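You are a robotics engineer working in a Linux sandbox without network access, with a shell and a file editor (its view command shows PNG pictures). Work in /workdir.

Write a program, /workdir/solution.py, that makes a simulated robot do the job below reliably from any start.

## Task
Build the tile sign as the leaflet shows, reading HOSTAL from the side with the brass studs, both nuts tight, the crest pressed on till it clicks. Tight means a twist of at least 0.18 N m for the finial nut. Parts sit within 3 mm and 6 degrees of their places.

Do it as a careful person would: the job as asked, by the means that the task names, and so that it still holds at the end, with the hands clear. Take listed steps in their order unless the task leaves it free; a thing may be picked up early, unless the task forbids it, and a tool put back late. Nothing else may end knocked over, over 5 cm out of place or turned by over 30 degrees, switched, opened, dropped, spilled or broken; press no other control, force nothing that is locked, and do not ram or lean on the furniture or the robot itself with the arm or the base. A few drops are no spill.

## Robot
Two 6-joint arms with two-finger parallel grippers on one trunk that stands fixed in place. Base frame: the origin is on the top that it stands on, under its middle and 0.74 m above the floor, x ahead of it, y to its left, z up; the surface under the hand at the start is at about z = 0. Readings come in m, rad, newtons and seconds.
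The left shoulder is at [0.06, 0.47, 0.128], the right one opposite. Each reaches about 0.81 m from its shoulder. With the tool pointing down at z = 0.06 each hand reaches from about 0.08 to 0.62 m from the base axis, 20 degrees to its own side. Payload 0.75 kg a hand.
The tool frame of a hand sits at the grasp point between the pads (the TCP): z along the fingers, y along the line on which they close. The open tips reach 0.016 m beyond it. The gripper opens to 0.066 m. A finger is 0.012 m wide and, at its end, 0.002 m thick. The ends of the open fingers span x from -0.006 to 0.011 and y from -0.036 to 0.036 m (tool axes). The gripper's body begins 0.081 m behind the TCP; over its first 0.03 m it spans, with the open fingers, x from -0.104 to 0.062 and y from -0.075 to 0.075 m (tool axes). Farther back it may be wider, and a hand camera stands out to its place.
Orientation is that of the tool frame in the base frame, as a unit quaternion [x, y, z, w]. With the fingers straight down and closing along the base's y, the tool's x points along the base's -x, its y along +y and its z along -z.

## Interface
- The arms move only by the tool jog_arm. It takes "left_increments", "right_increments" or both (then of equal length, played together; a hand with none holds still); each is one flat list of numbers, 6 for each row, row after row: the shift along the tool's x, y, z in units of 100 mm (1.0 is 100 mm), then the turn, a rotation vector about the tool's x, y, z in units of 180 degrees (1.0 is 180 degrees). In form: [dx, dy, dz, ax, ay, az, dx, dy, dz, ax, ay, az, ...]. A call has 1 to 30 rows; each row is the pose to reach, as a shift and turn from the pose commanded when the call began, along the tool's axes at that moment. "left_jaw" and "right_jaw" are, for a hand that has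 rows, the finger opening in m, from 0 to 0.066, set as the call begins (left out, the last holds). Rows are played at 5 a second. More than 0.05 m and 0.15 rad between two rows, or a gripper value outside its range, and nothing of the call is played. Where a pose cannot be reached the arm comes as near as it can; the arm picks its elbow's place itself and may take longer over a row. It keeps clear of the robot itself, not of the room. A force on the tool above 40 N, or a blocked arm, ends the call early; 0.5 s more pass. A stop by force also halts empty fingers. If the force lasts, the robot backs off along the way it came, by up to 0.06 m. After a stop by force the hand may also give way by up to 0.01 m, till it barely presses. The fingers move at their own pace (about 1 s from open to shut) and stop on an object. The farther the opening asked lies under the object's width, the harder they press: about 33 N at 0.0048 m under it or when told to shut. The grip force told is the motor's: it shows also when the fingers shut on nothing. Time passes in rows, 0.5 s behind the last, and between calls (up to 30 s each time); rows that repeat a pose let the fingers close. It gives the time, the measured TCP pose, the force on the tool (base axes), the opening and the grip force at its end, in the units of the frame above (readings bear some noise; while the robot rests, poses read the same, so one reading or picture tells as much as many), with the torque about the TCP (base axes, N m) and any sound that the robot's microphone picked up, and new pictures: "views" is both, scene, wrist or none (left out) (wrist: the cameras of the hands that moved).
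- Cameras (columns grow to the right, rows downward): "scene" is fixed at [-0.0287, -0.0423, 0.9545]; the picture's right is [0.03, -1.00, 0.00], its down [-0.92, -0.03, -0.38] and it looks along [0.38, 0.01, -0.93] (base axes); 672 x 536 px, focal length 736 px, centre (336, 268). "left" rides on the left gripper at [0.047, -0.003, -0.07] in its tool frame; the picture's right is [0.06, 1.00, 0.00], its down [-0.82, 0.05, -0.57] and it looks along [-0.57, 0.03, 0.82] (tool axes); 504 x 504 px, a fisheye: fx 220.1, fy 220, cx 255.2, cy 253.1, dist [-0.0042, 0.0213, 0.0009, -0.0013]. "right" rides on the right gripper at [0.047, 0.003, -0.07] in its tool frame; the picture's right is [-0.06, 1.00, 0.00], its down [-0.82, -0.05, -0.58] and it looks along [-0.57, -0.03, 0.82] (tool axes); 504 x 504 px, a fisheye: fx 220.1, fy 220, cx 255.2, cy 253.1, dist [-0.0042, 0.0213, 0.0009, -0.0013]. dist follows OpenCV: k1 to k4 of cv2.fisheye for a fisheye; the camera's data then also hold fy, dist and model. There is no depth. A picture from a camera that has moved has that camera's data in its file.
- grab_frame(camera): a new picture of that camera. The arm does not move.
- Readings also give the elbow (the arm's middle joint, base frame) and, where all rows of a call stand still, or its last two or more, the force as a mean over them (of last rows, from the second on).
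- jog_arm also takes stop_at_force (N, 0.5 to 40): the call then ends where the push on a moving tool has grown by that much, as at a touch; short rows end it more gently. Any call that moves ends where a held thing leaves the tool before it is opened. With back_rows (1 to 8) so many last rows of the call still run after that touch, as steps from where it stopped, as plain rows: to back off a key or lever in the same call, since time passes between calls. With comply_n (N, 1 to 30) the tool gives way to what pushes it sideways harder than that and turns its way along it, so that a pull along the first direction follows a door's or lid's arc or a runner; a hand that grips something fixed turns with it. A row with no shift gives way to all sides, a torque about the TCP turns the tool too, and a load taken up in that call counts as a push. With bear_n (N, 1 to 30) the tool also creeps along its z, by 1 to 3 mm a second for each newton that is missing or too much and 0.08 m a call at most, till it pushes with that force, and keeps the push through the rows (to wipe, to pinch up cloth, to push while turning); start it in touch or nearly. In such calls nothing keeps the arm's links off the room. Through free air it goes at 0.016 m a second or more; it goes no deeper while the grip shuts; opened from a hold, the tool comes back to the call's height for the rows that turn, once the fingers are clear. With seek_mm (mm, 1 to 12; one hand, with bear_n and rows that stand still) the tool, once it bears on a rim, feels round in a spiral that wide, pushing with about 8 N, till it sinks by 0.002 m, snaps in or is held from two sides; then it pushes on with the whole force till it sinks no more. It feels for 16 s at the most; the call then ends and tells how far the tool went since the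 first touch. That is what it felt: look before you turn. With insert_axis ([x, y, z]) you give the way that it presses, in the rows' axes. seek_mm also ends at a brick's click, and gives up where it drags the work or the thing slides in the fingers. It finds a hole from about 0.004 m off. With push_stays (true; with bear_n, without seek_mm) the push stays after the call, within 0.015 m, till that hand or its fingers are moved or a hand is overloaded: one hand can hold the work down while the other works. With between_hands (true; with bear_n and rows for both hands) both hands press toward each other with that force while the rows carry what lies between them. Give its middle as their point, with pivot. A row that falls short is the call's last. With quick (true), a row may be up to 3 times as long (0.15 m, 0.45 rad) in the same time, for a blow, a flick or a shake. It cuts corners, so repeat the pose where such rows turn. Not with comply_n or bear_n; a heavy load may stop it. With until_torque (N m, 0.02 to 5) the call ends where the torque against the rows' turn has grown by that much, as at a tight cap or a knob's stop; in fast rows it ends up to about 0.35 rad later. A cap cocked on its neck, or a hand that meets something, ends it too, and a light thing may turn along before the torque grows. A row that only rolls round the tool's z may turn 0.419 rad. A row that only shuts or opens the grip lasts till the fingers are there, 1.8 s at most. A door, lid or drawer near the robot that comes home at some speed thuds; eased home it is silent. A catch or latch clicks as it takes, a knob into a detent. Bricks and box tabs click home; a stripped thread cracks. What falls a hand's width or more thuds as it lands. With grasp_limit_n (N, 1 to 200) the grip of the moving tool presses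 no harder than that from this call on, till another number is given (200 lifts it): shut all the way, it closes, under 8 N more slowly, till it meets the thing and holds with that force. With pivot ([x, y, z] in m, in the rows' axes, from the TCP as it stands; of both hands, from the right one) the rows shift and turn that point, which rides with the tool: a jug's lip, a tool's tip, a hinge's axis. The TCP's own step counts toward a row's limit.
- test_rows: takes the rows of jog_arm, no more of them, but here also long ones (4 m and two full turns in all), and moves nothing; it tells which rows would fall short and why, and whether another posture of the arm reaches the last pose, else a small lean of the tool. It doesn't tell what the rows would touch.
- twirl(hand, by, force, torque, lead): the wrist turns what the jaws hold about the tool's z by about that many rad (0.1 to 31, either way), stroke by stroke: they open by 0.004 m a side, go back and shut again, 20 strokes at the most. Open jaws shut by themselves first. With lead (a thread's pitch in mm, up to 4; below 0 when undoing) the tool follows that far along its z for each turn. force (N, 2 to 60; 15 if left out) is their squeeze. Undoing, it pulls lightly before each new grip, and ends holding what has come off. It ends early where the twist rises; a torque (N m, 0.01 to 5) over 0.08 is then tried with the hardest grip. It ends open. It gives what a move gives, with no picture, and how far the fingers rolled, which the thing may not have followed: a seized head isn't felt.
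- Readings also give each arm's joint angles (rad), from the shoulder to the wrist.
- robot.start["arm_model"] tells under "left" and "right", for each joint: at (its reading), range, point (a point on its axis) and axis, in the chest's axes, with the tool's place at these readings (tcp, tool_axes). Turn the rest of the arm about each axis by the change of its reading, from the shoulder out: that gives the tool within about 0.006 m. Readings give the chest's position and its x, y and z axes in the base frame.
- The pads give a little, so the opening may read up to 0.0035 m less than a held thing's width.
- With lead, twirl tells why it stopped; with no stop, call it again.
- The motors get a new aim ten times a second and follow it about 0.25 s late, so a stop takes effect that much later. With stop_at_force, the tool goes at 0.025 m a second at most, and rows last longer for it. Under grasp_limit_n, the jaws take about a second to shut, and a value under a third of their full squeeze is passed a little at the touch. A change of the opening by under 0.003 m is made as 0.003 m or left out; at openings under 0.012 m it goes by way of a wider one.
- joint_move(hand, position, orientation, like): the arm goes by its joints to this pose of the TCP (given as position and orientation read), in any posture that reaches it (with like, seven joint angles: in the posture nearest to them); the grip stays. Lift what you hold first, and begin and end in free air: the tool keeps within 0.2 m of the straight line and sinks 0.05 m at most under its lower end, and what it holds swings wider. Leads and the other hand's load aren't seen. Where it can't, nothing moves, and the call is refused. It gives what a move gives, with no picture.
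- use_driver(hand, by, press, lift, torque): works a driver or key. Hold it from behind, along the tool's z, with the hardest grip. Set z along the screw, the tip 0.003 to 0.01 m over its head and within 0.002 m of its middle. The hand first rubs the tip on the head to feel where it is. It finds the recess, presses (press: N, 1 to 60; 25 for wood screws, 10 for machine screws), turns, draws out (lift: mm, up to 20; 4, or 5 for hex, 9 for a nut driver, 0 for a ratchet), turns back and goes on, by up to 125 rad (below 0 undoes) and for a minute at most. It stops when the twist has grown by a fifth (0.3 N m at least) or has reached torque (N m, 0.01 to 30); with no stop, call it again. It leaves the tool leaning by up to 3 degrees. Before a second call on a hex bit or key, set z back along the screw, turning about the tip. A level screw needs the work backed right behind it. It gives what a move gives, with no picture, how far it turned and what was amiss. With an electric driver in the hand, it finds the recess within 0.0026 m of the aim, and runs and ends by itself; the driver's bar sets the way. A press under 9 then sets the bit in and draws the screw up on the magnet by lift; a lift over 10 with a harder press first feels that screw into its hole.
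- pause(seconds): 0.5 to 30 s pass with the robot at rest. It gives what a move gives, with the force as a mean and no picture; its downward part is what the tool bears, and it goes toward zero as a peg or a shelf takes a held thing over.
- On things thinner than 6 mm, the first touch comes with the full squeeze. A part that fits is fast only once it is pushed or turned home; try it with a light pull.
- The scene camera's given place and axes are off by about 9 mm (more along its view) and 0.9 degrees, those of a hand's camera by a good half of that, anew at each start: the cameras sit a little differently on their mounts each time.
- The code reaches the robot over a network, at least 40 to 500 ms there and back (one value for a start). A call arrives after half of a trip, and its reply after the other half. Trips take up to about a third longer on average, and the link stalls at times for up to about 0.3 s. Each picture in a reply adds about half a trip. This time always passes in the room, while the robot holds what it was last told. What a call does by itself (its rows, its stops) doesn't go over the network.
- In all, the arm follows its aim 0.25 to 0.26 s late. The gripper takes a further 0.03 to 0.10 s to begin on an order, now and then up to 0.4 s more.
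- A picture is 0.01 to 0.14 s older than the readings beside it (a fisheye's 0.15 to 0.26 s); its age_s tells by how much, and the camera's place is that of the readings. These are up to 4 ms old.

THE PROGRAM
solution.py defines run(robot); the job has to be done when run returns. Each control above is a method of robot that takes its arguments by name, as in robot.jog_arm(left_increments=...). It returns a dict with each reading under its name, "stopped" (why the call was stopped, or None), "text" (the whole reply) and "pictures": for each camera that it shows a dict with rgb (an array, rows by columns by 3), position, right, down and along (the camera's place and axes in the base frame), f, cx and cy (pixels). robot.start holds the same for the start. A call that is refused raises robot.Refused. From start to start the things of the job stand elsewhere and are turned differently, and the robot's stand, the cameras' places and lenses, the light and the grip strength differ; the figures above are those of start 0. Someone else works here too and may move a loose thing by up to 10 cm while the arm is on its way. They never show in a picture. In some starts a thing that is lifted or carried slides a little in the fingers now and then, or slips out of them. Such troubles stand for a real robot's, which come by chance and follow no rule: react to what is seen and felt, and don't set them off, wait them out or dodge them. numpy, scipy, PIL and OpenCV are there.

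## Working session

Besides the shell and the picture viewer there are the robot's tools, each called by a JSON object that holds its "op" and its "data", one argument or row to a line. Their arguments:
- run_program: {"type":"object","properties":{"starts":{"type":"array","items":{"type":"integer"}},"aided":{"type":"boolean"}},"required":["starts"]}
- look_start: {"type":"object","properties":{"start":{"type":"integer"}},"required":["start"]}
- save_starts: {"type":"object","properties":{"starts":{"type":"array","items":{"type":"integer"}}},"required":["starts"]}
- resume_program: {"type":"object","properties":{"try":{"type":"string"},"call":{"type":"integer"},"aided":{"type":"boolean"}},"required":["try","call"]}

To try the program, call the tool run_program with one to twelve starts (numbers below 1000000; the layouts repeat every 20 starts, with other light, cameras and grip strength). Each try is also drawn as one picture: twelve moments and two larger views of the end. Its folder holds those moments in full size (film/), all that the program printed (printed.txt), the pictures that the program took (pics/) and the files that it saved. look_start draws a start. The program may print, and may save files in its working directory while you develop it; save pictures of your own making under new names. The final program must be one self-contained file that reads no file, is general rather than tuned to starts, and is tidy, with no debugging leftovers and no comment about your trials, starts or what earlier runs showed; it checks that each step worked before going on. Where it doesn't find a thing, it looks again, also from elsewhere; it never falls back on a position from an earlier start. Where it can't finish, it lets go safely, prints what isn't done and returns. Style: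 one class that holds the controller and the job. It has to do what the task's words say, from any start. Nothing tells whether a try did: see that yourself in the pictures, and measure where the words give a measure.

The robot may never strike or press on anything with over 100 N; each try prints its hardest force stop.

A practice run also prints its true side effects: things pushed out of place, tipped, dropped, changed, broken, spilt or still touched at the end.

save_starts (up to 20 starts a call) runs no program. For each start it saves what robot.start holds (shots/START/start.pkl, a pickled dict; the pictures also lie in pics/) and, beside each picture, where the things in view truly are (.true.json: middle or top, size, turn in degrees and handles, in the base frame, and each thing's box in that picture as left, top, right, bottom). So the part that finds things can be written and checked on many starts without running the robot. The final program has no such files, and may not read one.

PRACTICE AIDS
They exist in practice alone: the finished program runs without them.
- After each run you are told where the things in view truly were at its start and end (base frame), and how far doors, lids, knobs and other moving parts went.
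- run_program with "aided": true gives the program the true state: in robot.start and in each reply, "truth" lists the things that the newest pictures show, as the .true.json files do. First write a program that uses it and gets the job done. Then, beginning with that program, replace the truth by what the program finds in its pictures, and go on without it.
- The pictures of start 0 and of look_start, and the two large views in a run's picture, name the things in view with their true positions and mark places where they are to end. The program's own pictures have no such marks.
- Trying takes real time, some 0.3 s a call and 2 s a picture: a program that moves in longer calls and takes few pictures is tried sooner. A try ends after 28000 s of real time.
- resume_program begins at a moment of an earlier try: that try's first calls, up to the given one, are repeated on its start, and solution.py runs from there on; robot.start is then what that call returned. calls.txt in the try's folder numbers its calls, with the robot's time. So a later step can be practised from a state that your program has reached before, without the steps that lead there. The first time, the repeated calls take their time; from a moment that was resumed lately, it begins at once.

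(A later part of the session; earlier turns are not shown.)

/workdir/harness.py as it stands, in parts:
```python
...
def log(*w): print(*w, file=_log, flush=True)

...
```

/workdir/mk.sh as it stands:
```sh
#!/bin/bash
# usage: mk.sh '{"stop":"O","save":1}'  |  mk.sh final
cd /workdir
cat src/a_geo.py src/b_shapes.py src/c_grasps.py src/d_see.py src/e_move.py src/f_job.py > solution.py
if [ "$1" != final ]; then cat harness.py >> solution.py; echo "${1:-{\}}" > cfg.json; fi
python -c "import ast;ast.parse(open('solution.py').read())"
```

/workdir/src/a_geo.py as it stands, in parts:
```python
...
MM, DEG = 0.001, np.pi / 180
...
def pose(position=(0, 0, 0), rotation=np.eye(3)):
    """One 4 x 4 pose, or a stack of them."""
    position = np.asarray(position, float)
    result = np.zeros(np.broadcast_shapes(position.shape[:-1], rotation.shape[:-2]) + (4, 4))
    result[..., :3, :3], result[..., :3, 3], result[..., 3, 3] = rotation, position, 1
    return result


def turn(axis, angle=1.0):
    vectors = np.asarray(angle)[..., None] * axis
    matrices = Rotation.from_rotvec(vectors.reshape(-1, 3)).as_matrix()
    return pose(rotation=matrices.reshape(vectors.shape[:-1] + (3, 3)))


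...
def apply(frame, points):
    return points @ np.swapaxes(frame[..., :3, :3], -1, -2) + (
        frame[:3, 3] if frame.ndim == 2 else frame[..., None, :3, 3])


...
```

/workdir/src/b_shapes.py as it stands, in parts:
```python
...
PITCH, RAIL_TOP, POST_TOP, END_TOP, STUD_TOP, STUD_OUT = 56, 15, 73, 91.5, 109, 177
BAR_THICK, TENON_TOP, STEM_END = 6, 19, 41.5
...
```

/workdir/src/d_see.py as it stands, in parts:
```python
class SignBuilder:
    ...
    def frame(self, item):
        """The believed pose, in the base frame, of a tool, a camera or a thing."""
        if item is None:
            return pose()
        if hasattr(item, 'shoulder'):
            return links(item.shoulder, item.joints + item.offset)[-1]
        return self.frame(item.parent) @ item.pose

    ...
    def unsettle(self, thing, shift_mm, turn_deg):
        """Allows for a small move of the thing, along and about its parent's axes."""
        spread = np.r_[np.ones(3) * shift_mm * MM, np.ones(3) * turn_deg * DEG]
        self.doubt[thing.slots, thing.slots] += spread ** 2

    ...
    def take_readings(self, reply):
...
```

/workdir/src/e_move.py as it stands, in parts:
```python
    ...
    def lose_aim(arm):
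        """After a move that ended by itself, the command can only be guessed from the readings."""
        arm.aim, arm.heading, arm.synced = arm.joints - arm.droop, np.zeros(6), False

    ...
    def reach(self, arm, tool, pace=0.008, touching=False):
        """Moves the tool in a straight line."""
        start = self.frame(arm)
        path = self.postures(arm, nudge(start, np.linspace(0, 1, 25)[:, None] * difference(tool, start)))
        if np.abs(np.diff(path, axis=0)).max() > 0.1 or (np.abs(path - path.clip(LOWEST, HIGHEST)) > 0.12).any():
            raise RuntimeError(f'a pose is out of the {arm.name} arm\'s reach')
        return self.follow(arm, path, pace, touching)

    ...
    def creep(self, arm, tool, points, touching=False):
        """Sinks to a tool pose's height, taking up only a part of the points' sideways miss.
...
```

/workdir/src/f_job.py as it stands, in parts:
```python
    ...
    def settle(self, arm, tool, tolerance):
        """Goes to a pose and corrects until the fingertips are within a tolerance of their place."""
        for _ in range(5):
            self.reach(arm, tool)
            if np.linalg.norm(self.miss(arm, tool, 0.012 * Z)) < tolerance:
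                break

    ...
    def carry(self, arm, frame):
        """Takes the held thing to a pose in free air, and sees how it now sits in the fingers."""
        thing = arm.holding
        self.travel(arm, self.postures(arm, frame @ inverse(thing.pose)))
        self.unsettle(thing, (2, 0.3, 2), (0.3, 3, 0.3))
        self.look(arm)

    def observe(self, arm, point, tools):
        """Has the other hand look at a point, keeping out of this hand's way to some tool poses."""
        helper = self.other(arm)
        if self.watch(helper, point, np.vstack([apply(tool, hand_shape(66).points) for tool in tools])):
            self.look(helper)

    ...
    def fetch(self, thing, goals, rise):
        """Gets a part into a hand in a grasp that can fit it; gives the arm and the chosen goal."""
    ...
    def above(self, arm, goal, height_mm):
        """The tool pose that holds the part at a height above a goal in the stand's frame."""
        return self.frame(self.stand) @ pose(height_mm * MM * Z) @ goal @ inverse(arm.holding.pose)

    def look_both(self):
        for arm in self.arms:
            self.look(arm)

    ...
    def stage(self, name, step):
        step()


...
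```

```bash
cd /workdir; cat src/e_move.py
```

```text
    # --------------------------------------------------------------------------------- moving

    def jog(self, arm, rows, **options):
        """Plays commanded postures in one call."""
        tools = links(arm.shoulder, np.vstack([arm.aim, rows]))[-1]
        steps = difference(inverse(tools[0]) @ tools[1:], pose()) / np.repeat((0.1, np.pi), 3)
        options[arm.name + '_increments'] = steps.ravel().tolist()
        reply = self.take_readings(self.robot.jog_arm(**options))
        arm.aim = rows[-1]
        if reply['stopped'] or 'bear_n' in options:
            self.lose_aim(arm)
        return reply

    @staticmethod
    def lose_aim(arm):
        """After a move that ended by itself, the command can only be guessed from the readings."""
        arm.aim, arm.heading, arm.synced = arm.joints - arm.droop, np.zeros(6), False

    def synchronise(self, arm):
        """Makes the robot's commanded pose known again, by an absolute move on the spot."""
        self.lose_aim(arm)
        tool = links(arm.shoulder, arm.aim)[-1]
        self.take_readings(self.robot.joint_move(
            hand=arm.name, position=tool[:3, 3].tolist(), like=np.insert(arm.signs * arm.aim, 2, 0).tolist(),
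            orientation=Rotation.from_matrix(tool[:3, :3]).as_quat().tolist()))
        arm.synced = True

    def follow(self, arm, path, pace, touching=False):
        """Follows closely spaced postures, commanding each joint ahead by its friction and droop.

        The droop is learned anew from where the arm comes to rest, unless it may touch something.
        """
        commands, anchor = [arm.aim], path[0]
        for joints in path:
            moved = np.abs(joints - anchor) > 0.001
            arm.heading = np.where(moved, np.sign(joints - anchor), arm.heading)
            anchor = np.where(moved, joints, anchor)
            commands.append(joints - arm.droop + FRICTION * arm.heading)
        rows = np.vstack([evenly(arm.shoulder, np.array(commands), pace)[1:], commands[-1]])
        for first in range(0, len(rows), 22):
            reply = self.jog(arm, rows[first:first + 22])
            if reply['stopped']:
                raise RuntimeError(f'the {arm.name} arm was stopped: {reply["stopped"]}')
        if not touching:
            droop = arm.joints - arm.aim + FRICTION * arm.heading
            if np.abs(droop).max() > 0.12:
                self.lose_aim(arm)
                raise RuntimeError(f'the {arm.name} arm fell short of its aim')
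            arm.droop = droop
        return reply

    def postures(self, arm, tools):
        """The joint readings at which the tool truly stands at poses."""
        return joints_for(arm.shoulder, tools) - arm.offset

    def reach(self, arm, tool, pace=0.008, touching=False):
        """Moves the tool in a straight line."""
        start = self.frame(arm)
        path = self.postures(arm, nudge(start, np.linspace(0, 1, 25)[:, None] * difference(tool, start)))
        if np.abs(np.diff(path, axis=0)).max() > 0.1 or (np.abs(path - path.clip(LOWEST, HIGHEST)) > 0.12).any():
            raise RuntimeError(f'a pose is out of the {arm.name} arm\'s reach')
        return self.follow(arm, path, pace, touching)

    def miss(self, arm, tool, points):
        """How far points that ride with the hand are from where a tool pose would put them."""
        return apply(self.frame(arm), points) - apply(tool, points)

    def creep(self, arm, tool, points, touching=False):
        """Sinks to a tool pose's height, taking up only a part of the points' sideways miss.

        Whole corrections would reverse the stiff joints and overshoot.
        """
        here, miss = self.frame(arm), self.miss(arm, tool, points)
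        spokes = apply(here, points - points.mean(0))
        twist = np.cross(spokes, miss)[:, 2].sum() / ((spokes ** 2).sum() + 0.04 ** 2)
        step = np.r_[0.6 * miss[:, :2].mean(0), miss[:, 2].min(), 0, 0, 0.6 * twist]
        return self.reach(arm, nudge(here, -step), 0.003, touching)

    def set_jaws(self, arm, opening):
        return self.jog(arm, np.array([arm.aim] * 2), **{arm.name + '_jaw': float(np.clip(opening, 0, 0.066))})

    def obstacles(self, arm=None, without=None):
        """Points on all that stands about and, for a given arm, on the other arm and its load."""
        parts = [(thing.shape, self.frame(thing)) for thing in self.known()
                 if thing is not without and (arm is None or thing is not arm.holding)]
        parts += [(self.robot_body, pose())] + (self.arm_parts(self.other(arm)) if arm else [])
        return np.vstack([apply(frame, body.points) for body, frame in parts])

    def clearance(self, arm, joints, opening, obstacles, load=None):
        """The least gap between an arm in a posture, with its load, and obstacles or the floor."""
        frames = links(arm.shoulder, joints + arm.offset)
        parts = [(hand_shape(round(opening / MM)), frames[-1]), (LIMB, frames[3])]
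        parts += [(load.shape, frames[-1] @ load.pose)] if load else []
        corners = np.vstack([apply(frame, body.corners) for body, frame in parts])
        return min((corners[:, 2] - self.floor(corners)).min(), *[gap(*part, obstacles) for part in parts])

    def travel(self, arm, goal):
        """Moves through free air to a posture, over or round what is in the way."""
        if not arm.synced:
            self.synchronise(arm)
        room = functools.partial(self.clearance, arm, opening=arm.opening, obstacles=self.obstacles(arm),
                                 load=arm.holding)
        ends = np.array([arm.joints, goal])
        tight = np.array([room(joints) for joints in ends]) - 3 * MM
        lifts = np.array([(0, -1, 0, 0, np.cos(joints[3]), 0) for joints in ends])
        for attempt in range(120):
            height, stray = (0.12 * attempt, 0) if attempt < 5 else (self.random.uniform(0, 0.6), 0.1 + attempt / 250)
            vias = np.clip(ends + height * lifts + stray * self.random.normal(size=(2, 6)), LOWEST, HIGHEST)
            stops = [ends[0], *vias, ends[1]]
            path = np.vstack([np.linspace(start, end, 40) for start, end in zip(stops, stops[1:])])
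            checked = evenly(arm.shoulder, path, 0.02)
            way = np.linspace((0, 1), (1, 0), len(checked)) * 0.02 * (len(checked) - 1)
            needed = np.minimum((tight + 0.2 * way).min(1), 0.025)
            if all(room(checked[k]) >= needed[k] for k in self.random.permutation(len(checked))):
                return self.follow(arm, path, 0.02 if arm.holding else 0.035)
        raise RuntimeError(f'there is no free way for the {arm.name} arm')

    def hover(self, arm, x, y, z, tilt):
        """Takes the hand to a place on its own side, pointing down or tilted forward by some degrees."""
        goal = self.postures(arm, pose((x, arm.side * y, z)) @ turn(Y, np.pi - tilt * DEG))
        if np.abs(goal - arm.joints).max() > 0.08:
            self.travel(arm, goal)

    def park(self, arm):
        self.hover(arm, 0.22, 0.36, 0.25, 0)

    def watch(self, arm, point, keep_clear=np.zeros((0, 3))):
        """Takes a hand to where its camera has a close and open view of a point."""
        count = 600
        toward = unit(self.random.normal(size=(count, 3)) * (1, 1, 0.4) - 0.9 * Z)
        ranges = self.random.uniform(0.15, 0.3, count)
        eyes = point - ranges[:, None] * toward
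        tools = np.array([tool_pose(eye, along, self.random.normal(size=3)) for eye, along in zip(eyes, toward)])
        tools = tools @ pose(-arm.camera.pose[:3, 3])
        joints = self.postures(arm, tools)
        costs = strain(joints) + 12 * ranges + 0.1 * np.abs(joints - arm.joints).sum(1) + 4 * (toward[:, 2] + 0.6) ** 2
        obstacles = np.vstack([self.obstacles(arm), keep_clear])
        scene = [(thing.shape, self.frame(thing)) for thing in self.known()] + self.arm_parts(self.other(arm))
        for k in np.argsort(costs)[:np.isfinite(costs).sum()]:
            sights = unit(point + 0.012 * np.r_[np.eye(3), -np.eye(3)] - eyes[k])
            if (cast(scene, eyes[k], sights)[0] > ranges[k] - 0.045).all() and (
                    self.clearance(arm, joints[k], arm.opening, obstacles) > 0.04):
                self.travel(arm, joints[k])
                return True
        return False

    # ------------------------------------------------------------------------------- planning

    def fits(self, arm, tool, width, rise, obstacles):
        """Whether a hand can come to a grasp, and go straight up from it by `rise`."""
        tools = np.r_[tool @ pose(np.outer((0, -0.02, -0.055), Z)), pose(np.outer((0.5, 1), rise * Z)) @ tool]
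        joints = self.postures(arm, tools)
        return np.isfinite(strain(joints)).all() and np.ptp(joints, axis=0).max() < 1 and all(
            self.clearance(arm, each, min(width + 0.018, 0.066), obstacles) > MM for each in joints)

    @staticmethod
    def share(giving, taking):
        """Whether two hands can hold a thing by these grasps without coming near each other."""
        first, second = (hand_shape(round(min(grasp.width + 0.018, 0.066) / MM)) for grasp in (giving, taking))
        points = apply(inverse(giving.pose) @ taking.pose, second.points)
        body = second.points[:, 2] < -0.06
        return gap(first, pose(), points[~body]) > 4 * MM and gap(first, pose(), points[body]) > 0.025

    def stations(self, thing, obstacles):
        """Poses at which a thing may change grasp: lying on the board, and held in the air."""
        spots = apply(self.board.pose, self.random.uniform((-0.13, -0.36, 0), (0.12, 0.36, 0), (150, 3)))
        spots = spots[[np.linalg.norm(obstacles[:, :2] - spot[:2], axis=1).min() > 0.06 for spot in spots]]
        spots = np.tile(spots, (4, 1))[:80 * (thing.paint in ('brass', 'cobalt'))]
        lying = self.resting(thing, pose(spots) @ turn(Z, self.random.uniform(-np.pi, np.pi, len(spots))) @ thing.rests[0])
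        spots = self.random.uniform((0.24, -0.06, 0.22), (0.34, 0.06, 0.3), (300 * (thing is not self.bar), 3))
        return lying, pose(spots) @ turn(self.random.normal(size=spots.shape) * 1.3)

    def plan(self, thing, goals, rise):
        """The cheapest chain of holds that takes a thing to one of its goals.

        A hold is an arm, a grasp and the thing's pose. Holds come in pairs: where a grasp
        is taken and where it is given up. They are checked only when the search gets to them.
        """
        obstacles = self.obstacles(without=thing)
        holder = next((arm for arm in self.arms if arm.holding is thing), None)
        grasps = list(thing.grasps)
        if holder:
            grasps.append(Record(**{**vars(holder.grasp), 'pose': inverse(thing.pose)}))
        lying, held = self.stations(thing, obstacles)
        frames = np.r_[[self.frame(thing)], goals, lying, held]
        kinds = np.repeat(['start', 'goal', 'board', 'air'], (1, len(goals), len(lying), len(held)))
        poses = np.array([grasp.pose for grasp in grasps])
        tools = frames[:, None] @ poses
        awkward = np.array([grasp.cost for grasp in grasps]) / 2 + (kinds != 'air')[:, None] * (
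            (1 + tools[..., 2, 2]) + 0.3 * np.maximum(tools[..., 2, 0], 0))
        awkward[tools[..., 2, 3] - 0.2 * tools[..., 2, 2] < 0.11] = np.inf
        awkward[np.ix_(kinds == 'goal', [not grasp.final for grasp in grasps])] = np.inf
        costs = [strain(self.postures(arm, tools)) + awkward for arm in self.arms]
        facing = poses[:, :3, 2] @ poses[:, :3, 2].T
        crowding = np.where(facing < 0.1, 3 + 3 * (1 + facing) ** 2, np.inf)

        @functools.lru_cache(maxsize=None)
        def possible(side, grasp, station):
            return self.fits(self.arms[side], tools[station, grasp], grasps[grasp].width,
                             dict(goal=rise, air=0).get(kinds[station], 0.04), obstacles)

        endings = {}
        for side, grasp in np.ndindex(2, len(grasps)):
            options = sorted((costs[side][k, grasp], k) for k in np.flatnonzero(kinds == 'goal'))
            endings[side, grasp] = next(((cost, k) for cost, k in options[:2]
                                         if cost < np.inf and possible(side, grasp, k)), (np.inf, None))
        queue, visited = [], set()

        def consider(cost, holds):
            if cost < np.inf:
                heapq.heappush(queue, (cost + min(endings[holds[-1][:2]][0], 5), cost, holds))

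        for side, grasp in [(self.arms.index(holder), len(grasps) - 1)] if holder else endings:
            consider(0 if holder else costs[side][0, grasp], [(side, grasp, 0)])
        while queue:
            _, cost, holds = heapq.heappop(queue)
            side, grasp, station = holds[-1]
            if kinds[station] == 'goal':
                return [Record(arm=self.arms[side], grasp=grasps[grasp], frame=frames[station], kind=kinds[station])
                        for side, grasp, station in holds]
            if (side, grasp) in visited or (kinds[station] == 'air' and not self.share(grasps[holds[-2][1]], grasps[grasp])):
                continue
            if not (holder and station == 0 or all(possible(*hold) for hold in holds[-2:])):
                continue
            visited.add((side, grasp))
            ending, goal = endings[side, grasp]
            if goal is not None:
                heapq.heappush(queue, (cost + ending, cost + ending, holds + [(side, grasp, goal)]))
            for taker in (0, 1):
                totals = costs[side][:, grasp, None] + costs[taker] + np.select(
                    [kinds[:, None] == 'board', (kinds[:, None] == 'air') & (taker != side)], [3, crowding[grasp]], np.inf)
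                for taken, station in enumerate(totals.argmin(0)[:len(thing.grasps)]):
                    consider(cost + totals[station, taken], holds + [(side, grasp, station), (taker, taken, station)])
        raise RuntimeError(f'no chain of grasps takes the {thing.name} to its place')
```

```bash
cd /workdir; cat src/f_job.py; cat devlib.py; cat show.sh; nproc; free -g
```

```text
    # ------------------------------------------------------------------------------- handling

    def survey(self):
        """Looks over the table from several places, and finds the board and all that is on it."""
        for arm in self.arms:
            self.hover(arm, 0.22, 0.33, 0.24, 0)
            self.look(arm)
        self.place_board()
        self.views = []
        for arm in self.arms:
            self.look(arm)
        for arm in self.arms:
            for place in ((0.22, 0.11, 0.22, 0), (0.3, 0.11, 0.2, 35), (0.42, 0.25, 0.21, 10), (0.24, 0.3, 0.19, 40)):
                self.hover(arm, *place)
                self.look(arm)
            self.park(arm)
        for thing in self.things[1:]:
            self.find(thing, self.views)

    def settle(self, arm, tool, tolerance):
        """Goes to a pose and corrects until the fingertips are within a tolerance of their place."""
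        for _ in range(5):
            self.reach(arm, tool)
            if np.linalg.norm(self.miss(arm, tool, 0.012 * Z)) < tolerance:
                break

    def take(self, arm, thing, grasp):
        """Closes a hand on a thing, wherever it stands or is held."""
        def backed(distance):
            return self.frame(thing) @ grasp.pose @ pose(-distance * Z)

        self.set_jaws(arm, grasp.width + 0.018)
        self.travel(arm, self.postures(arm, backed(0.055)))
        for distance in (0.028, 0.006):
            self.look(arm)
            self.settle(arm, backed(distance), 3.5 * MM)
        self.settle(arm, backed(0), 1.5 * MM)
        self.set_jaws(arm, 0)
        if not -4.5 * MM < arm.opening - grasp.width < 2 * MM:
            raise RuntimeError(f'the fingers missed the {thing.name}')
        arm.holding, arm.grasp = thing, grasp
        believed = inverse(self.frame(arm)) @ self.frame(thing)
        slide = difference(believed, inverse(grasp.pose)) * (1, 0, 1, 0, 1, 0)
        self.put(thing, arm, self.frame(arm) @ nudge(inverse(grasp.pose), slide), (1.5, 1, 1.5), (1, 2, 1))

    def let_go(self, arm):
        """Opens a hand and draws it back along its fingers."""
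        self.set_jaws(arm, arm.opening + 0.018)
        arm.holding = None
        self.reach(arm, self.frame(arm) @ pose(-0.055 * Z), 0.015, touching=True)

    def carry(self, arm, frame):
        """Takes the held thing to a pose in free air, and sees how it now sits in the fingers."""
        thing = arm.holding
        self.travel(arm, self.postures(arm, frame @ inverse(thing.pose)))
        self.unsettle(thing, (2, 0.3, 2), (0.3, 3, 0.3))
        self.look(arm)

    def observe(self, arm, point, tools):
        """Has the other hand look at a point, keeping out of this hand's way to some tool poses."""
        helper = self.other(arm)
        if self.watch(helper, point, np.vstack([apply(tool, hand_shape(66).points) for tool in tools])):
            self.look(helper)

    def hand_over(self, giver, hold):
        thing = giver.holding
        self.carry(giver, hold.frame)
        self.take(hold.arm, thing, hold.grasp)
        self.let_go(giver)
        self.park(giver)

    def set_down(self, arm, frame):
        thing = arm.holding
        self.carry(arm, pose(0.04 * Z) @ frame)
        for height in (0.012, 0.004):
            self.settle(arm, pose(height * Z) @ frame @ inverse(thing.pose), 3 * MM)
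        self.reach(arm, pose(-2 * MM * Z) @ frame @ inverse(thing.pose), 0.003, touching=True)
        self.put(thing, self.board, frame, 0, 0)
        self.loosen(thing, 4)
        self.let_go(arm)
        self.look(arm)

    def fetch(self, thing, goals, rise):
        """Gets a part into a hand in a grasp that can fit it; gives the arm and the chosen goal."""
        for _ in range(9):
            first, second, *rest = self.plan(thing, self.frame(self.stand) @ goals, rise)
            arm = first.arm
            self.park(self.other(arm))
            if arm.holding is None:
                self.take(arm, thing, first.grasp)
                self.reach(arm, pose(0.04 * Z) @ self.frame(arm), touching=True)
            elif second.kind == 'air':
                self.hand_over(arm, rest[0])
            elif second.kind == 'board':
                self.set_down(arm, second.frame)
            else:
                return arm, inverse(self.frame(self.stand)) @ second.frame
        raise RuntimeError(f'the {thing.name} could not be brought into a fitting grasp')

    # -------------------------------------------------------------------------------- fitting

    def above(self, arm, goal, height_mm):
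        """The tool pose that holds the part at a height above a goal in the stand's frame."""
        return self.frame(self.stand) @ pose(height_mm * MM * Z) @ goal @ inverse(arm.holding.pose)

    def look_both(self):
        for arm in self.arms:
            self.look(arm)

    def enter(self, arm, goal, keys, gate, depth=9):
        """Lines up the part's key points over an opening `gate` millimetres above its goal, and eases them in."""
        for attempt in range(8):
            aside = pose(np.r_[self.random.normal(size=2), 0] * 0.15 * MM * attempt)

            def aim(height):
                return self.above(arm, aside @ goal, gate + height), apply(arm.holding.pose, np.array(keys) * MM)

            self.settle(arm, aim(13)[0], 4 * MM)
            self.reach(arm, aim(9)[0])
            self.creep(arm, *aim(6))
            self.look_both()
            for height in (4, 2, -3, -depth):
                self.creep(arm, *aim(height), touching=height < 0)
            self.unsettle(arm.holding, (0.5, 0.2, 0.5), (0.2, 1, 0.2))
            self.look_both()
            if self.miss(arm, *aim(0))[:, 2].max() < (4.5 - depth) * MM:
                return
        raise RuntimeError(f'the {arm.holding.name} would not go in')

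    def insert_tile(self, tile):
        slot = (2.5 - WORD.index(tile.name)) * PITCH
        arm, goal = self.fetch(tile, pose(np.array([[0, slot, RAIL_TOP]]) * MM), 0.09)
        gates = [END_TOP - RAIL_TOP] * (abs(slot) > 2 * PITCH) + [POST_TOP - RAIL_TOP]
        self.carry(arm, self.above(arm, goal, 95) @ tile.pose)
        self.observe(arm, apply(self.frame(self.stand) @ goal, 0.07 * Z), [self.above(arm, goal, h) for h in (0, 45)])
        for gate in gates:
            self.enter(arm, goal, ((0, -25, 0), (0, 25, 0)), gate)
        for height in (32, 15, -1):
            self.reach(arm, self.above(arm, goal, height), 0.005, touching=True)
        self.put(tile, self.stand, self.frame(self.stand) @ goal, 1.5, 1)
        self.let_go(arm)
        self.look(self.other(arm))

    def place_bar(self, bar):
        arm, goal = self.fetch(bar, pose(END_TOP * MM * Z) @ turn(Z, np.array([0, np.pi])), 0.04)
        holes = np.array([(0, -STUD_OUT, 0), (0, STUD_OUT, 0)])
        self.carry(arm, self.above(arm, goal, 40) @ bar.pose)
        self.settle(arm, self.above(arm, goal, 32), 4 * MM)
        for end in sorted(apply(self.frame(self.stand) @ goal, holes * MM), key=lambda end: -arm.side * end[1]):
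            self.observe(arm, end + 0.02 * Z, [self.above(arm, goal, 0)])
        self.enter(arm, goal, holes, STUD_TOP - END_TOP)
        self.reach(arm, self.above(arm, goal, -2), 0.003, touching=True)
        self.put(bar, self.stand, self.frame(self.stand) @ goal, 1.5, 1)
        self.let_go(arm)
        self.look_both()

    def screw_nut(self, nut):
        end = 1 - 2 * (apply(inverse(self.frame(self.stand)), self.frame(nut)[:3, 3])[1] < max(
            apply(inverse(self.frame(self.stand)), self.frame(each)[:3, 3])[1] for each in self.nuts))
        taken = [each for each in self.nuts if each.parent is self.stand]
        end = -np.sign(taken[0].pose[1, 3]) if taken else end
        seat = pose(np.array([0, end * STUD_OUT, END_TOP + BAR_THICK]) * MM)
        arm, goal = self.fetch(nut, seat @ turn(Z, np.arange(12) * 30 * DEG), 0.04)
        self.carry(arm, self.above(arm, goal, 35) @ nut.pose)
        self.observe(arm, apply(self.frame(self.stand) @ goal, 0.015 * Z), [self.above(arm, goal, 0)])
        self.enter(arm, goal, ((0, 0, 0),), STUD_TOP - END_TOP - BAR_THICK, 3)
        self.park(self.other(arm))
        for _ in range(3):
            self.take_readings(self.robot.twirl(hand=arm.name, by=20, force=15, torque=0.25, lead=1.0))
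            self.lose_aim(arm)
            self.look(arm)
        self.put(nut, self.stand, self.frame(self.stand) @ goal, 1.5, 1)
        self.let_go(arm)
        self.observe(arm, apply(self.frame(self.stand) @ goal, 0.015 * Z), [self.frame(arm)])

    def press_crest(self, crest):
        arm, goal = self.fetch(crest, pose(np.array([[0, 0, END_TOP + BAR_THICK + STEM_END]]) * MM), 0.04)
        self.carry(arm, self.above(arm, goal, 35) @ crest.pose)
        self.observe(arm, apply(self.frame(self.stand) @ goal, -0.025 * Z), [self.above(arm, goal, 0)])
        self.enter(arm, goal, ((0, -10, -STEM_END), (0, 10, -STEM_END)), TENON_TOP - BAR_THICK, 7)
        for height in (-5, -15, -25):
            self.reach(arm, self.above(arm, goal, height), 0.003, touching=True)
            self.look_both()
        self.reach(arm, self.above(arm, goal, 0), 0.005, touching=True)
        self.put(crest, self.stand, self.frame(self.stand) @ goal, 1.5, 1)
        self.let_go(arm)
        self.look_both()

    def build(self):
        self.stage('survey', self.survey)
        for parts, install in ((self.tiles, self.insert_tile), ([self.bar], self.place_bar),
                               (self.nuts, self.screw_nut), ([self.crest], self.press_crest)):
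            for part in parts:
                self.stage(part.name, lambda: install(part))
        for arm in self.arms:
            self.park(arm)

    def stage(self, name, step):
        step()


def run(robot):
    SignBuilder(robot).build()
import pickle,sys,time,json,glob,os
def truth_poses(things):
    out={}; nuts=['first nut','second nut']
    col=dict(blue='H',yellow='O',green='S',orange='T',red='A',purple='L')
    for t in things:
        n=t['name']; c=np.array(t['centre']); R=turn(Z,(t['yaw']+90)*DEG); z0=t['foot_top_z'][0]
        if 'leaflet' in n: out['leaflet']=pose((c[0],c[1],0))@R
        elif 'board' in n: out['board']=pose((c[0],c[1],0))@R
        elif 'stand' in n: out['stand']=pose((c[0],c[1],.012))@R
        elif 'bar' in n: out['bar']=pose((c[0],c[1],z0))@R
        elif 'tile' in n: out[col[n.split()[0]]]=pose((c[0],c[1],z0))@R
        elif 'nut' in n:
            k=nuts.pop(0)
            if t['tilt']<10: out[k]=pose((c[0],c[1],z0))
            else: out[k]=pose(c)@turn(Z,(t['yaw']-90)*DEG)@turn(Y,116*DEG)@pose((0,0,-.013))
        elif 'crest' in n: out['crest']=pose(c)@turn(Z,(t['yaw']-90)*DEG)@turn(Y,t['tilt']*DEG)@pose((0,0,.0075))
    return out
def truth_of(s): return truth_poses(json.load(open(glob.glob(f'/workdir/shots/{s%20}/pics/*scene*.true.json')[0]))['things'])
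def draw(view,E,s=2):
    im=cv2.resize(view.image[:,:,::-1].clip(0,255).astype(np.uint8),None,fx=s,fy=s,interpolation=cv2.INTER_CUBIC)
    for u,f in zip(E.pixels,E.fitting): cv2.circle(im,tuple(((u+.5)*s*16-8).astype(int)),14,(0,255,0) if f else (0,0,255),-1,cv2.LINE_AA,4)
    return im
np.set_printoptions(suppress=True,precision=3,linewidth=170)
#!/bin/bash
# show.sh run from [to]  : log from stage 'from' up to stage 'to'
sed -n "/^== $2/,/^== ${3:-zzz}/p" /workdir/runs/$1/log.txt | sed 's/  */ /g; s/\[ /[/g; s/ \]/]/g' | cut -c1-${W:-170}
2
               total        used        free      shared  buff/cache   available
Mem:               3           0           3           0           0           3
Swap:              0           0           0
```

```bash
cd /workdir; ls runs; ls runs/016_start0; ./show.sh 016_start0 'bar'; sed -n '280,295p' runs/016_start0/calls.txt | cut -c1-200
```

```text
002_start1
003_start0
004_start14
005_start3
006_start3
007_start3
008_start3
009_start11
009_start13
009_start15
009_start19
009_start4
009_start6
010_start0
011_start0
011_start21
012_start0
013_start0
014_start0
015_start0
016_start0
calls.txt
ck_A.pkl
ck_H.pkl
ck_L.pkl
ck_O.pkl
ck_S.pkl
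ck_T.pkl
ck_bar.pkl
ck_first_nut.pkl
film
film.png
log.txt
looks
pics
printed.txt
solution.py
== bar at call 245 clock 444.1 real 273
 plan bar r:start:1 r:goal:0
 #246 travel l to[219.8 357.3 260.8] q[-34. -31. 115. -1. 94. -37.] droop[-6.7 -2.3 4.1 -1.8 5.2 -8.3]
 #247 jaws r 38.0 -> 37.8 0.1N
 #248 travel r to[240.7 -11.4 89.2] q[70. 30. 74. -3. 74. -21.] droop[-2.3 19.6 9.1 -0.3 -0.8 -0.8]
 #249 look74 r stand:98/272 bar:92/195
 #250 reach r by[-1.9 1.5 -27.1] err[-0.5 1.3 0.4][0.3 -0.2 0.] F[-0.3 -1.1 0.7]
 #251 look75 r stand:99/204 bar:89/190
 #252 reach r by[1. -1.1 -22.4] err[-0.9 -0.3 1.1][0.1 0.1 0.1] F[0.2 0. 0.6]
 #253 reach r by[1. 0.3 -7.1] err[0.4 0.6 -1.1][-0. -0.2 0.1] F[-0.2 -0.2 0.7]
 #254 jaws r 0.0 -> 19.6 32.6N
 #255 reach r by[0. 0. 40.] err[-1.7 -4.7 -8.6][-1.4 0.6 -0.2] F[0.1 0.6 -5.]
 plan bar r:start:2 r:goal:0
 #256 travel r to[349. -11.4 150.3] q[59. 43. 38. -2. 97. -32.] droop[-1.3 19. 25.1 0.7 -9.9 -0.2]
 #257 look76 r stand:100/130 bar:73/96 bar@[1.1 -0.3 125.7][1. -0.3 179.8]
 #258 reach r by[-1.2 0.4 -2.2] err[-0.7 0.2 3.2][-0.3 0.3 0.2] F[-1.6 -1.6 -4.7]
 #259 travel l to[372.4 254.4 131.] q[-10. -2. 129. -73. 54. -14.] droop[-3.6 8.5 11.2 5.5 -6.6 -6.5]
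 #260 look77 l stand:77/348 bar:86/73 bar@[-1.3 0. 128.][-0.9 -0.6 -179.9]
 #261 reach r by[1.2 -0.1 -6.] err[0.1 1.1 -8.2][-0.3 0.3 0.1] F[4.8 6.5 -2.1]
 #262 reach r by[-0.1 -1.1 8.2] err[0.1 -1.1 -0.2][-0.5 -0.1 0.] F[-0.5 0.5 -4.3]
 #263 reach r by[-0.1 1.1 -3.8] err[-0.2 0.6 -0.8][0.4 -0.2 -0.1] F[4.5 6.4 -1.3]
 #264 creep r to[-0.3 0.6 2.8 -1. 0.7 0.] [0.4 -0.2 -0.1] F[4.5 7.1 -2.4]
 #265 look78 l stand:76/343 bar:89/84 bar@[-0.9 -0.1 116.4][-0.1 -0.6 179.8]
 #266 look79 r stand:98/125 bar:74/84 bar@[-0.6 0.1 116.3][-0.2 -0.7 179.9]
 #267 creep r to[-0.1 0.4 3.8 -1. 0.4 0.7] [0.5 -0.2 -0.1] F[3.7 5.1 -2.6]
 #268 creep r to[-0.7 -0.3 1.8 -1.8 -0.3 -0.7] [0.4 -0.1 -0.2] F[3.7 7.6 -1.6]
 #269 creep r to[-2. -0.1 4.7 -1.7 -0.1 1.6] [0.5 0.1 0.1] F[-2.1 -2.8 -2.9]
 #270 creep r to[-0.5 0.5 5.8 0.5 0.5 0.6] [0.8 -0. 0.2] F[1.5 1.4 -2.4]
 #271 look80 l stand:76/311 bar:86/90 bar@[-0.1 1.1 103.6][0.2 0.9 -179.8]
 #272 look81 r stand:99/112 bar:79/96 bar@[0.1 0.5 103.3][0.3 0.8 -179.8]
 #273 reach r by[0.1 -0.3 18.7] err[0.8 -2. 4.3][0.1 -0.2 -0.1] F[-3.6 -6.2 -5.3]
 #274 reach r by[-0.8 2. -4.3] err[1.5 0.6 0.7][0.3 -0.1 -0.2] F[-3.2 -5. -4.7]
 #275 reach r by[-1.5 -0.6 -4.7] err[0.1 1.4 0.7][-0. 0.2 0.2] F[3. 5.3 -1.8]
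 #276 creep r to[-0.2 0.1 -6.5 0.6 0.1 -4.4] [-0.4 0.2 0.1] F[4.5 7.7 -3.3]
 #277 look82 l stand:73/313 bar:92/85 bar@[-0.2 0.8 109.9][-0.2 -0.4 -179.9]
 #278 look83 r stand:98/118 bar:80/95 bar@[-0. 0.4 109.8][-0.1 -0.5 -179.9]
 #279 creep r to[-1.3 0.3 2. -0.2 0.3 3.4] [-0.2 -0. 0.2] F[-0.8 -1.3 -3.5]
 #280 creep r to[-1.7 0.2 -1.9 0.1 0.3 0.5] [-0.4 -0. 0.3] F[4.2 6.6 -2.]
 #281 creep r to[-1.4 -0.1 -0.1 -0.9 -0.1 1.4] [-0.2 -0.2 0.1] F[3.5 4.1 -3.5]
 #282 creep r to[-0.1 -0.2 1.8 -0.8 -0.2 2.7] [-0.2 -0.1 -0.1] F[3.1 5.3 -2.9]
 #283 look84 l stand:75/299 bar:87/77 bar@[-0.6 0.8 102.3][-0.3 0.1 179.9]
 #284 look85 r stand:96/119 bar:76/85 bar@[-0.2 -0.2 101.8][-0.4 0.2 179.9]
 #285 reach r by[0.3 0.2 -12.3] err[-0.2 -0.3 2.2][0. -0.1 -0.2] F[4.1 5.2 -3.1]
 #286 jaws r 37.6 -> 37.6 0.1N
 #287 reach r by[-0.4 0.2 55.] err[0.1 -1.5 7.8][0.9 -0.1 -0.2] F[-4. -4.7 -1.6]
 #288 look86 l stand:75/292 bar:93/100
 #289 look87 r stand:97/239 bar:92/60
== first nut at call 289 clock 513.8 real 318
 plan first nut r:start:29 r:board:30 l:board:0 l:goal:0
 #290 travel l to[218.8 361. 251.8] q[-34. -31. 115. -1. 94. -37.] droop[5.4 1.7 9.7 -2.3 -1.6 2.5]
 #291 jaws r 44.0 -> 43.6 0.1N
 #292 travel r to[474.8 -48.9 87.8] q[39. 39. 64. 25. 59. -65.] droop[1. 25.1 9.2 -3. -2.5 2.5]
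 #293 look88 r stand:58/213 T:54/24 first:89/91
 #294 reach r by[-2.3 12.8 -30.6] err[0. -0.5 0.9][-0. -0. 0.1] F[-3.8 -2.7 0.7]
 #295 look89 r stand:68/125 first:84/99
 #296 reach r by[-0.7 11.4 -20.4] err[-0.6 -0.9 0.3][-0.3 -0.1 0.2] F[-5. -3. -0.4]
 #297 reach r by[0.5 3.8 -5.5] err[-0.1 0.4 -0.3][0. 0. -0.3] F[-3.5 -2.5 0.9]
 #298 jaws r 0.0 -> 24.9 32.8N
 #299 reach r by[0. 0. 40.] err[-1.9 -0.5 -6.1][-0.5 0.7 0.5] F[-0.7 0. -2.4]
 plan first nut r:start:29 r:board:30 l:board:0 l:goal:0
 #301 travel r to[220.9 -24.9 73.1] q[61. 17. 104. 32. 42. -72.] droop[3.1 20.6 8.3 -7.9 4.6 2.8]
 #302 look90 r stand:97/221 first:64/75 first nut@[-129.5 -7.7 39.6][2.3 -1.2 81.]
 #303 reach r by[1.4 -2.3 -28.7] err[2.5 1. 2.3][0.3 0.1 -0.2] F[0.1 -0.2 -0.4]
 #304 reach r by[-2.5 -1. -2.3] err[-0.4 -0.2 -1.4][0.1 -0.3 -0.] F[1.1 0.1 1.5]
 #305 reach r by[0.4 0.2 -6.6] err[-0.9 -0.7 0.1][-0.3 0.2 0.1] F[-0.4 -0.5 0.]
 #306 reach r by[0.9 0.7 -6.1] err[0.6 1. 1.7][0. 0. -0.2] F[-0.9 -0.9 2.6]
 #307 jaws r 42.9 -> 42.9 0.1N
 #308 reach r by[9.7 -24.4 48.3] err[-0.2 0.2 0.7][0.4 -0. -0.] F[1.2 2.4 -0.7]
 #309 look91 r stand:99/220 first:81/89
 plan first nut l:start:1 l:goal:0
 #310 travel r to[217.9 -360. 254.5] q[35. -31. 114. -2. 94. 35.] droop[-1.5 0.6 5.2 3.1 2.9 -2.1]
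 #311 jaws l 44.0 -> 44.0 0.0N
 #312 travel l to[217.4 -24.8 74.2] q[-72. 37. 62. -1. 80. -12.] droop[-2.1 15.7 22.7 -3.4 -10. 1.]
 #313 look92 l stand:96/342 first:0/84
 #314 reach l by[4.6 -0.9 -14.7] err[2.7 -0.7 0.5][0.1 -0.3 0.] F[0.2 -1.9 2.7]
 #315 look93 l stand:98/314 first:0/90
 #316 reach l by[-2.7 1.2 -22.5] err[-0.8 -0.1 1.2][-0.2 0.1 -0.1] F[1. -1.3 1.5]
 #317 reach l by[0.8 0.3 -7.2] err[-0.2 0.2 0.3][-0.2 -0.2 -0.1] F[-0.3 -0.8 1.2]
 #318 jaws l 0.0 -> 0.0 25.6N
Traceback (most recent call last):
 File "solution.py", line 1420, in run
 try: exec(open('/workdir/' + CFG['probe']).read(), {**globals(), 'b': b}) if CFG.get('probe') else b.build()
 ~~~~~~~^^
 File "solution.py", line 1323, in build
 self.stage(part.name, lambda: install(part))
 ~~~~~~~~~~^^^^^^^^^^^^^^^^^^^^^^^^^^^^^^^^^^
 File "solution.py", line 1407, in stage
 result = step(); self.passed.append(name)
 File "solution.py", line 1323, in <lambda>
 self.stage(part.name, lambda: install(part))
 ~~~~~~~^^^^^^
 File "solution.py", line 1292, in screw_nut
 arm, goal = self.fetch(nut, seat @ turn(Z, np.arange(12) * 30 * DEG), 0.04)
 ~~~~~~~~~~^^^^^^^^^^^^^^^^^^^^^^^^^^^^^^^^^^^^^^^^^^^^^^^^^^^^^
 File "solution.py", line 1219, in fetch
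 self.take(arm, thing, first.grasp)
 ~~~~~~~~~^^^^^^^^^^^^^^^^^^^^^^^^^
 File "solution.py", line 1169, in take
 raise RuntimeError(f'the fingers missed the {thing.name}')
RuntimeError: the fingers missed the first nut

end bar@[-0. -0.5 91.2][-1.5 0. 179.8] H@[-0.8 140.4 15.4][0.1 1. -0.1] O@[1.2 85.2 14.9][0.2 -0.6 -0.3] S@[0.6 27.8 15.][0.3 -0.5 0.6] T@[1.2 -28.3 14.9][0.2 -0.3 -0.1] 
280 503.2 s jog_arm
281 504.8 s jog_arm
282 506.8 s jog_arm
283 507.2 s grab_frame
284 507.9 s grab_frame
285 510.4 s jog_arm
286 511.8 s jog_arm
287 513.8 s jog_arm
288 514.1 s grab_frame
289 514.9 s grab_frame
290 519.1 s jog_arm
291 520.5 s jog_arm
292 523.5 s jog_arm
293 523.9 s grab_frame
294 526.3 s jog_arm
295 526.6 s grab_frame
```

View /workdir/start0/pics/000_scene.png

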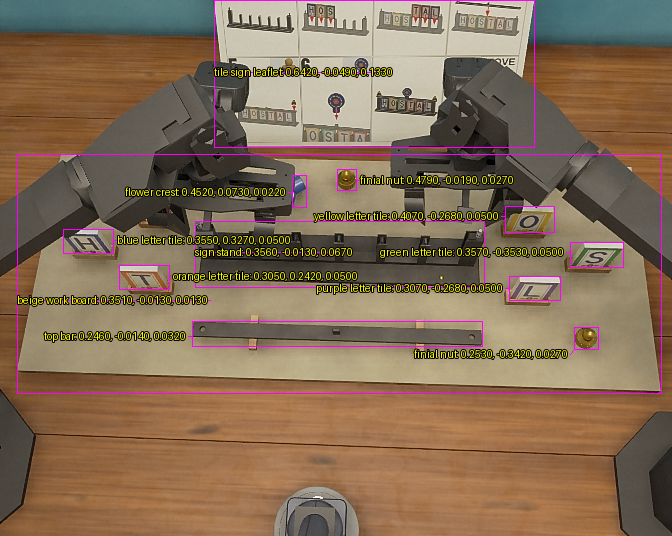

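```bash
cd /workdir; cat > p_nut1.py <<'EOF'
nut = b.nuts[1]
seat = pose(np.array([0, -STUD_OUT, END_TOP + BAR_THICK]) * MM)
arm, goal = b.fetch(nut, seat @ turn(Z, np.arange(12) * 30 * DEG), 0.04)
b.carry(arm, b.above(arm, goal, 35) @ nut.pose)
b.observe(arm, apply(b.frame(b.stand) @ goal, 0.015 * Z), [b.above(arm, goal, 0)])
b.goal = goal
keys = np.zeros((1, 3))
def aim(h): return b.above(arm, goal, h), apply(nut.pose, keys)
b.settle(arm, aim(25)[0], 4 * MM)
b.reach(arm, aim(21)[0])
b.creep(arm, *aim(18))
b.look_both()
b.creep(arm, *aim(16))
b.creep(arm, *aim(14))
b.look_both()
b.stage('over', lambda: None)
for h in (11, 8, 5):
    b.creep(arm, *aim(h), touching=True)
    b.unsettle(nut, (0.5, 0.2, 0.5), (0.2, 1, 0.2))
    b.look_both()
b.stage('on', lambda: None)
r = b.take_readings(b.robot.twirl(hand=arm.name, by=20, force=15, torque=0.25, lead=1.0))
log(r['text'])
b.lose_aim(arm)
b.unsettle(nut, 3, 1)
b.look_both()
b.stage('twirled', lambda: None)
EOF
./mk.sh '{"save":1,"resume":"016_start0/ck_first_nut.pkl","probe":"p_nut1.py"}'
```

```text
(no output)
```

{"op": "resume_program", "data": {
  "try": "016_start0",
  "call": 289
}}

```text
start 0: the program ran to its end; ended at 639 s after 35 calls; force stops 0; side effects: ts nut1 is still touched; picture: runs/017_start0/film.png
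truly, at the start (base frame, m): sign stand middle [0.356, -0.013, 0.067], turned -90.0 degrees; blue letter tile middle [0.355, 0.327, 0.05], turned -90.0 degrees; yellow letter tile middle [0.407, -0.268, 0.05], turned -90.0 degrees; green letter tile middle [0.357, -0.353, 0.05], turned -90.0 degrees; orange letter tile middle [0.305, 0.242, 0.05], turned -90.0 degrees; red letter tile middle [0.405, 0.242, 0.05], turned -90.0 degrees; purple letter tile middle [0.307, -0.268, 0.05], turned -90.0 degrees; top bar middle [0.246, -0.014, 0.032], turned -90.0 degrees; finial nut middle [0.479, -0.019, 0.027], turned 121.0 degrees; finial nut middle [0.253, -0.342, 0.027], turned 8.0 degrees; flower crest middle [0.452, 0.073, 0.022], turned -149.0 degrees; beige work board middle [0.351, -0.013, 0.013], turned -90.0 degrees; tile sign leaflet middle [0.642, -0.049, 0.133], turned -88.0 degrees
truly, at the end (base frame, m): sign stand middle [0.356, -0.013, 0.067], turned -90.0 degrees; blue letter tile middle [0.356, 0.127, 0.066], turned -90.0 degrees; yellow letter tile middle [0.356, 0.071, 0.066], turned -90.0 degrees; green letter tile middle [0.356, 0.015, 0.066], turned -90.0 degrees; orange letter tile middle [0.356, -0.042, 0.066], turned -90.0 degrees; red letter tile middle [0.357, -0.097, 0.066], turned -90.0 degrees; purple letter tile middle [0.357, -0.154, 0.066], turned -90.0 degrees; top bar middle [0.356, -0.012, 0.114], turned -90.0 degrees; finial nut middle [0.479, -0.019, 0.027], turned 121.0 degrees; finial nut middle [0.356, -0.19, 0.129], turned -171.0 degrees; flower crest middle [0.452, 0.073, 0.022], turned -149.0 degrees; beige work board middle [0.351, -0.013, 0.013], turned -90.0 degrees; tile sign leaflet middle [0.642, -0.049, 0.133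], turned -88.0 degrees
calls 324 looks 103 real 72
```

```bash
cd /workdir; cat runs/017_start0/log.txt | sed 's/  */ /g; s/\[ /[/g; s/ \]/]/g' | cut -c1-400; ls runs/017_start0 runs/017_start0/looks; tail -5 runs/017_start0/calls.txt
```

```text
 plan second nut r:start:2 r:goal:0
 #290 travel l to[219. 361.7 251.6] q[-34. -31. 115. -1. 94. -37.] droop[3.9 3.2 9.2 2.7 0.8 1.5]
 #291 jaws r 44.0 -> 43.6 0.1N
 #292 travel r to[244.1 -340.9 92.8] q[36. -19. 138. -3. 57. -5.] droop[4.6 4.9 13.4 -2.3 -0.6 1.8]
 #293 look88 r stand:88/99 secon:73/77
 #294 reach r by[0.9 -0.9 -33.8] err[1.4 0.3 -0.7][0. 0. -0.] F[0.1 1.4 1.4]
 #295 look89 r stand:99/98 secon:56/86
 #296 reach r by[-0.6 -0.3 -21.2] err[0.5 -0.6 0.6][-0. 0. -0.3] F[0.1 -0.1 1.2]
 #297 reach r by[-0.4 0.6 -6.6] err[-0.3 -0.1 -0.1][-0.1 0.2 -0.1] F[1.3 0. 1.2]
 #298 jaws r 0.0 -> 24.4 33.5N
 #299 reach r by[0. 0. 40.] err[-1.6 0.4 0.9][0.2 -0.2 0.4] F[0.7 -0.3 -3.5]
 plan second nut r:start:2 r:goal:0
 #300 travel r to[348.8 -189.7 158.3] q[45. 9. 91. -2. 78. 14.] droop[-2.8 23.5 8. 1.2 0.9 -2.1]
 #301 look90 r stand:96/191 secon:63/63 second nut@[0.3 -175.6 127.2][1. 1.9 150.2]
 #302 travel l to[403.3 -37.2 193.7] q[-43. 27. 75. -63. 46. -15.] droop[0.5 22.6 9.7 10.3 1.7 -5.9]
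 #303 look91 l stand:96/155 secon:53/17 second nut@[0.7 -174.8 128.3][0.5 1.6 150.4]
 #304 reach r by[-0.9 -2.5 -5.8] err[-0.1 1.2 3.3][0.4 -0.3 0.] F[3. 3.1 -0.3]
 #305 reach r by[0.1 -1.2 -7.3] err[-0.9 -0.9 -1.1][0. -0.3 -0.] F[0.7 1.1 0.7]
 #306 creep r to[-0.6 -1.7 -1.3] [-0.5 -0. -0.] F[-0.5 0. -0.3]
 #307 look92 l stand:96/147 secon:44/16 second nut@[-0.2 -178.8 114.9][-0.3 0.6 149.9]
 #308 look93 r stand:95/195 secon:55/64 second nut@[-0.6 -179. 114.1][-0.9 0.5 150.1]
 #309 creep r to[0.3 -0. -0.3] [-0.6 -0.4 0.6] F[-1. -1.8 -1.8]
 #310 creep r to[0.2 -0. 0.5] [-0.6 -0.4 0.6] F[-0.2 0.6 0.4]
 #311 look94 l stand:98/145 secon:53/19 second nut@[0.3 -177. 112.2][-0.8 0.6 150.6]
 #312 look95 r stand:96/198 secon:61/66 second nut@[0. -177.1 111.8][-0.9 0.6 150.7]
== over at call 312 clock 554.2 real 23
 #313 creep r to[-0.5 -0.1 -0.1] [-0.6 -0.5 0.7] F[-0.1 0.3 0.9]
 #314 look96 l stand:97/139 secon:58/19 second nut@[-0.4 -177.1 109.][-1. 0.6 150.7]
 #315 look97 r stand:96/204 secon:62/66 second nut@[-0.4 -177. 108.7][-1.7 -0.3 150.9]
 #316 creep r to[-0.1 0.6 1.3] [-0.1 -1.5 1.] F[0.3 0. 0.]
 #317 look98 l stand:96/141 secon:58/19 second nut@[0.3 -176.3 107.2][-2. -0.5 150.9]
 #318 look99 r stand:97/212 secon:56/64 second nut@[0.2 -176.1 106.8][-2.7 -1.4 150.9]
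 #319 creep r to[0.2 0.4 1.6] [0.4 -2.1 0.9] F[1.9 -0.7 4.7]
 #320 look100 l stand:98/138 secon:62/16 second nut@[0.4 -176.7 104.8][-2.9 -1.5 150.9]
 #321 look101 r stand:95/212 secon:48/65 second nut@[0.3 -176.6 104.5][-3.5 -2.2 150.7]
== on at call 321 clock 562.1 real 32
 #322 twirl {'stopped': 'the grip shut on nothing', 'fingers rolled': 15.01, 'strokes': 6} | fingers rolled: 15.01 / strokes: 6 / stopped: the grip shut on nothing
clock: 637.3
left_position: [0.4131, -0.0404, 0.1977]
left_orientation: [-0.037, 0.86, -0.508, -0.026]
left_wrist_force: [-0.6, 0.3, -0.5]
left_mean force: [-0.3, 0.35, -0.1]
left_wrist_torque: [0.01, 0.02, 0.02]
left_opening: 0.0249
left_grip_force: 0.0
left_joint angles: [0.757, 0.499, 0.0, 1.302, 1.093, 0.808, 0.257]
left_elbow: [0.2022, 0.3351, 0.3629]
right_position: [0.3769, -0.1977, 0.1258]
right_orientation: [0.247, 0.967, 0.005, 0.056]
right_wrist_force: [0.2, -1.3, -0.4]
right_mean force: [1.43, -0.9, 0.19]
right_wrist_torque: [-0.02, -0.03, -0.02]
right_opening: 0.0
right_grip_force: 17.3
right_joint angles: [0.752, 0.194, 0.0, 1.67, -0.094, 1.208, 1.281]
right_elbow: [0.1449, -0.391, 0.4109]
chest position: [-0.0001, 0.0001, 0.128]
chest axes: [[1.0, 0.0, 0.0], [0.0, 1.0, 0.0], [0.0, 0.0, 1.0]]
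fingers rolled: 15.01
strokes: 6
stopped: the grip shut on nothing
 #323 look102 l stand:92/154 second nut@[21.6 -194. 102.][-6.4 -2.4 90.]
 #324 look103 r stand:76/126 second nut@[20.2 -194.1 101.6][-6.4 -2.4 90.]
== twirled at call 324 clock 637.3 real 72
end bar@[0.3 -0.2 91.][-0.3 -0.1 180.] H@[-0.9 140.4 15.3][0.1 1. -0.2] O@[1.3 85.2 14.8][0.3 -0.6 -0.3] S@[0.8 28.4 14.7][0.4 -0.6 0.6] T@[1.3 -28.3 14.8][0.2 -0.4 -0.1] A@[0. -83.8 15.][-0. 0.5 -0.2] L@[0.2 -140.7 15.1][-0.7 0.2 -0.2] crest@[93.3 93.1 9.4][-97.8 54.6 86.] first nut@[123.5 -5.8 0.][-1. -0.4 62.8] second nut@[20.2 -194.1 101.6][-6.4 -2.4 90.]
runs/017_start0:
calls.txt
ck_on.pkl
ck_over.pkl
ck_twirled.pkl
film
film.png
log.txt
looks
pics
printed.txt
solution.py

runs/017_start0/looks:
088.jpg
089.jpg
090.jpg
091.jpg
092.jpg
093.jpg
094.jpg
095.jpg
096.jpg
097.jpg
098.jpg
099.jpg
100.jpg
101.jpg
102.jpg
103.jpg
320 562.4 s grab_frame
321 563.0 s grab_frame
322 637.3 s twirl
323 637.6 s grab_frame
324 638.3 s grab_frame
```

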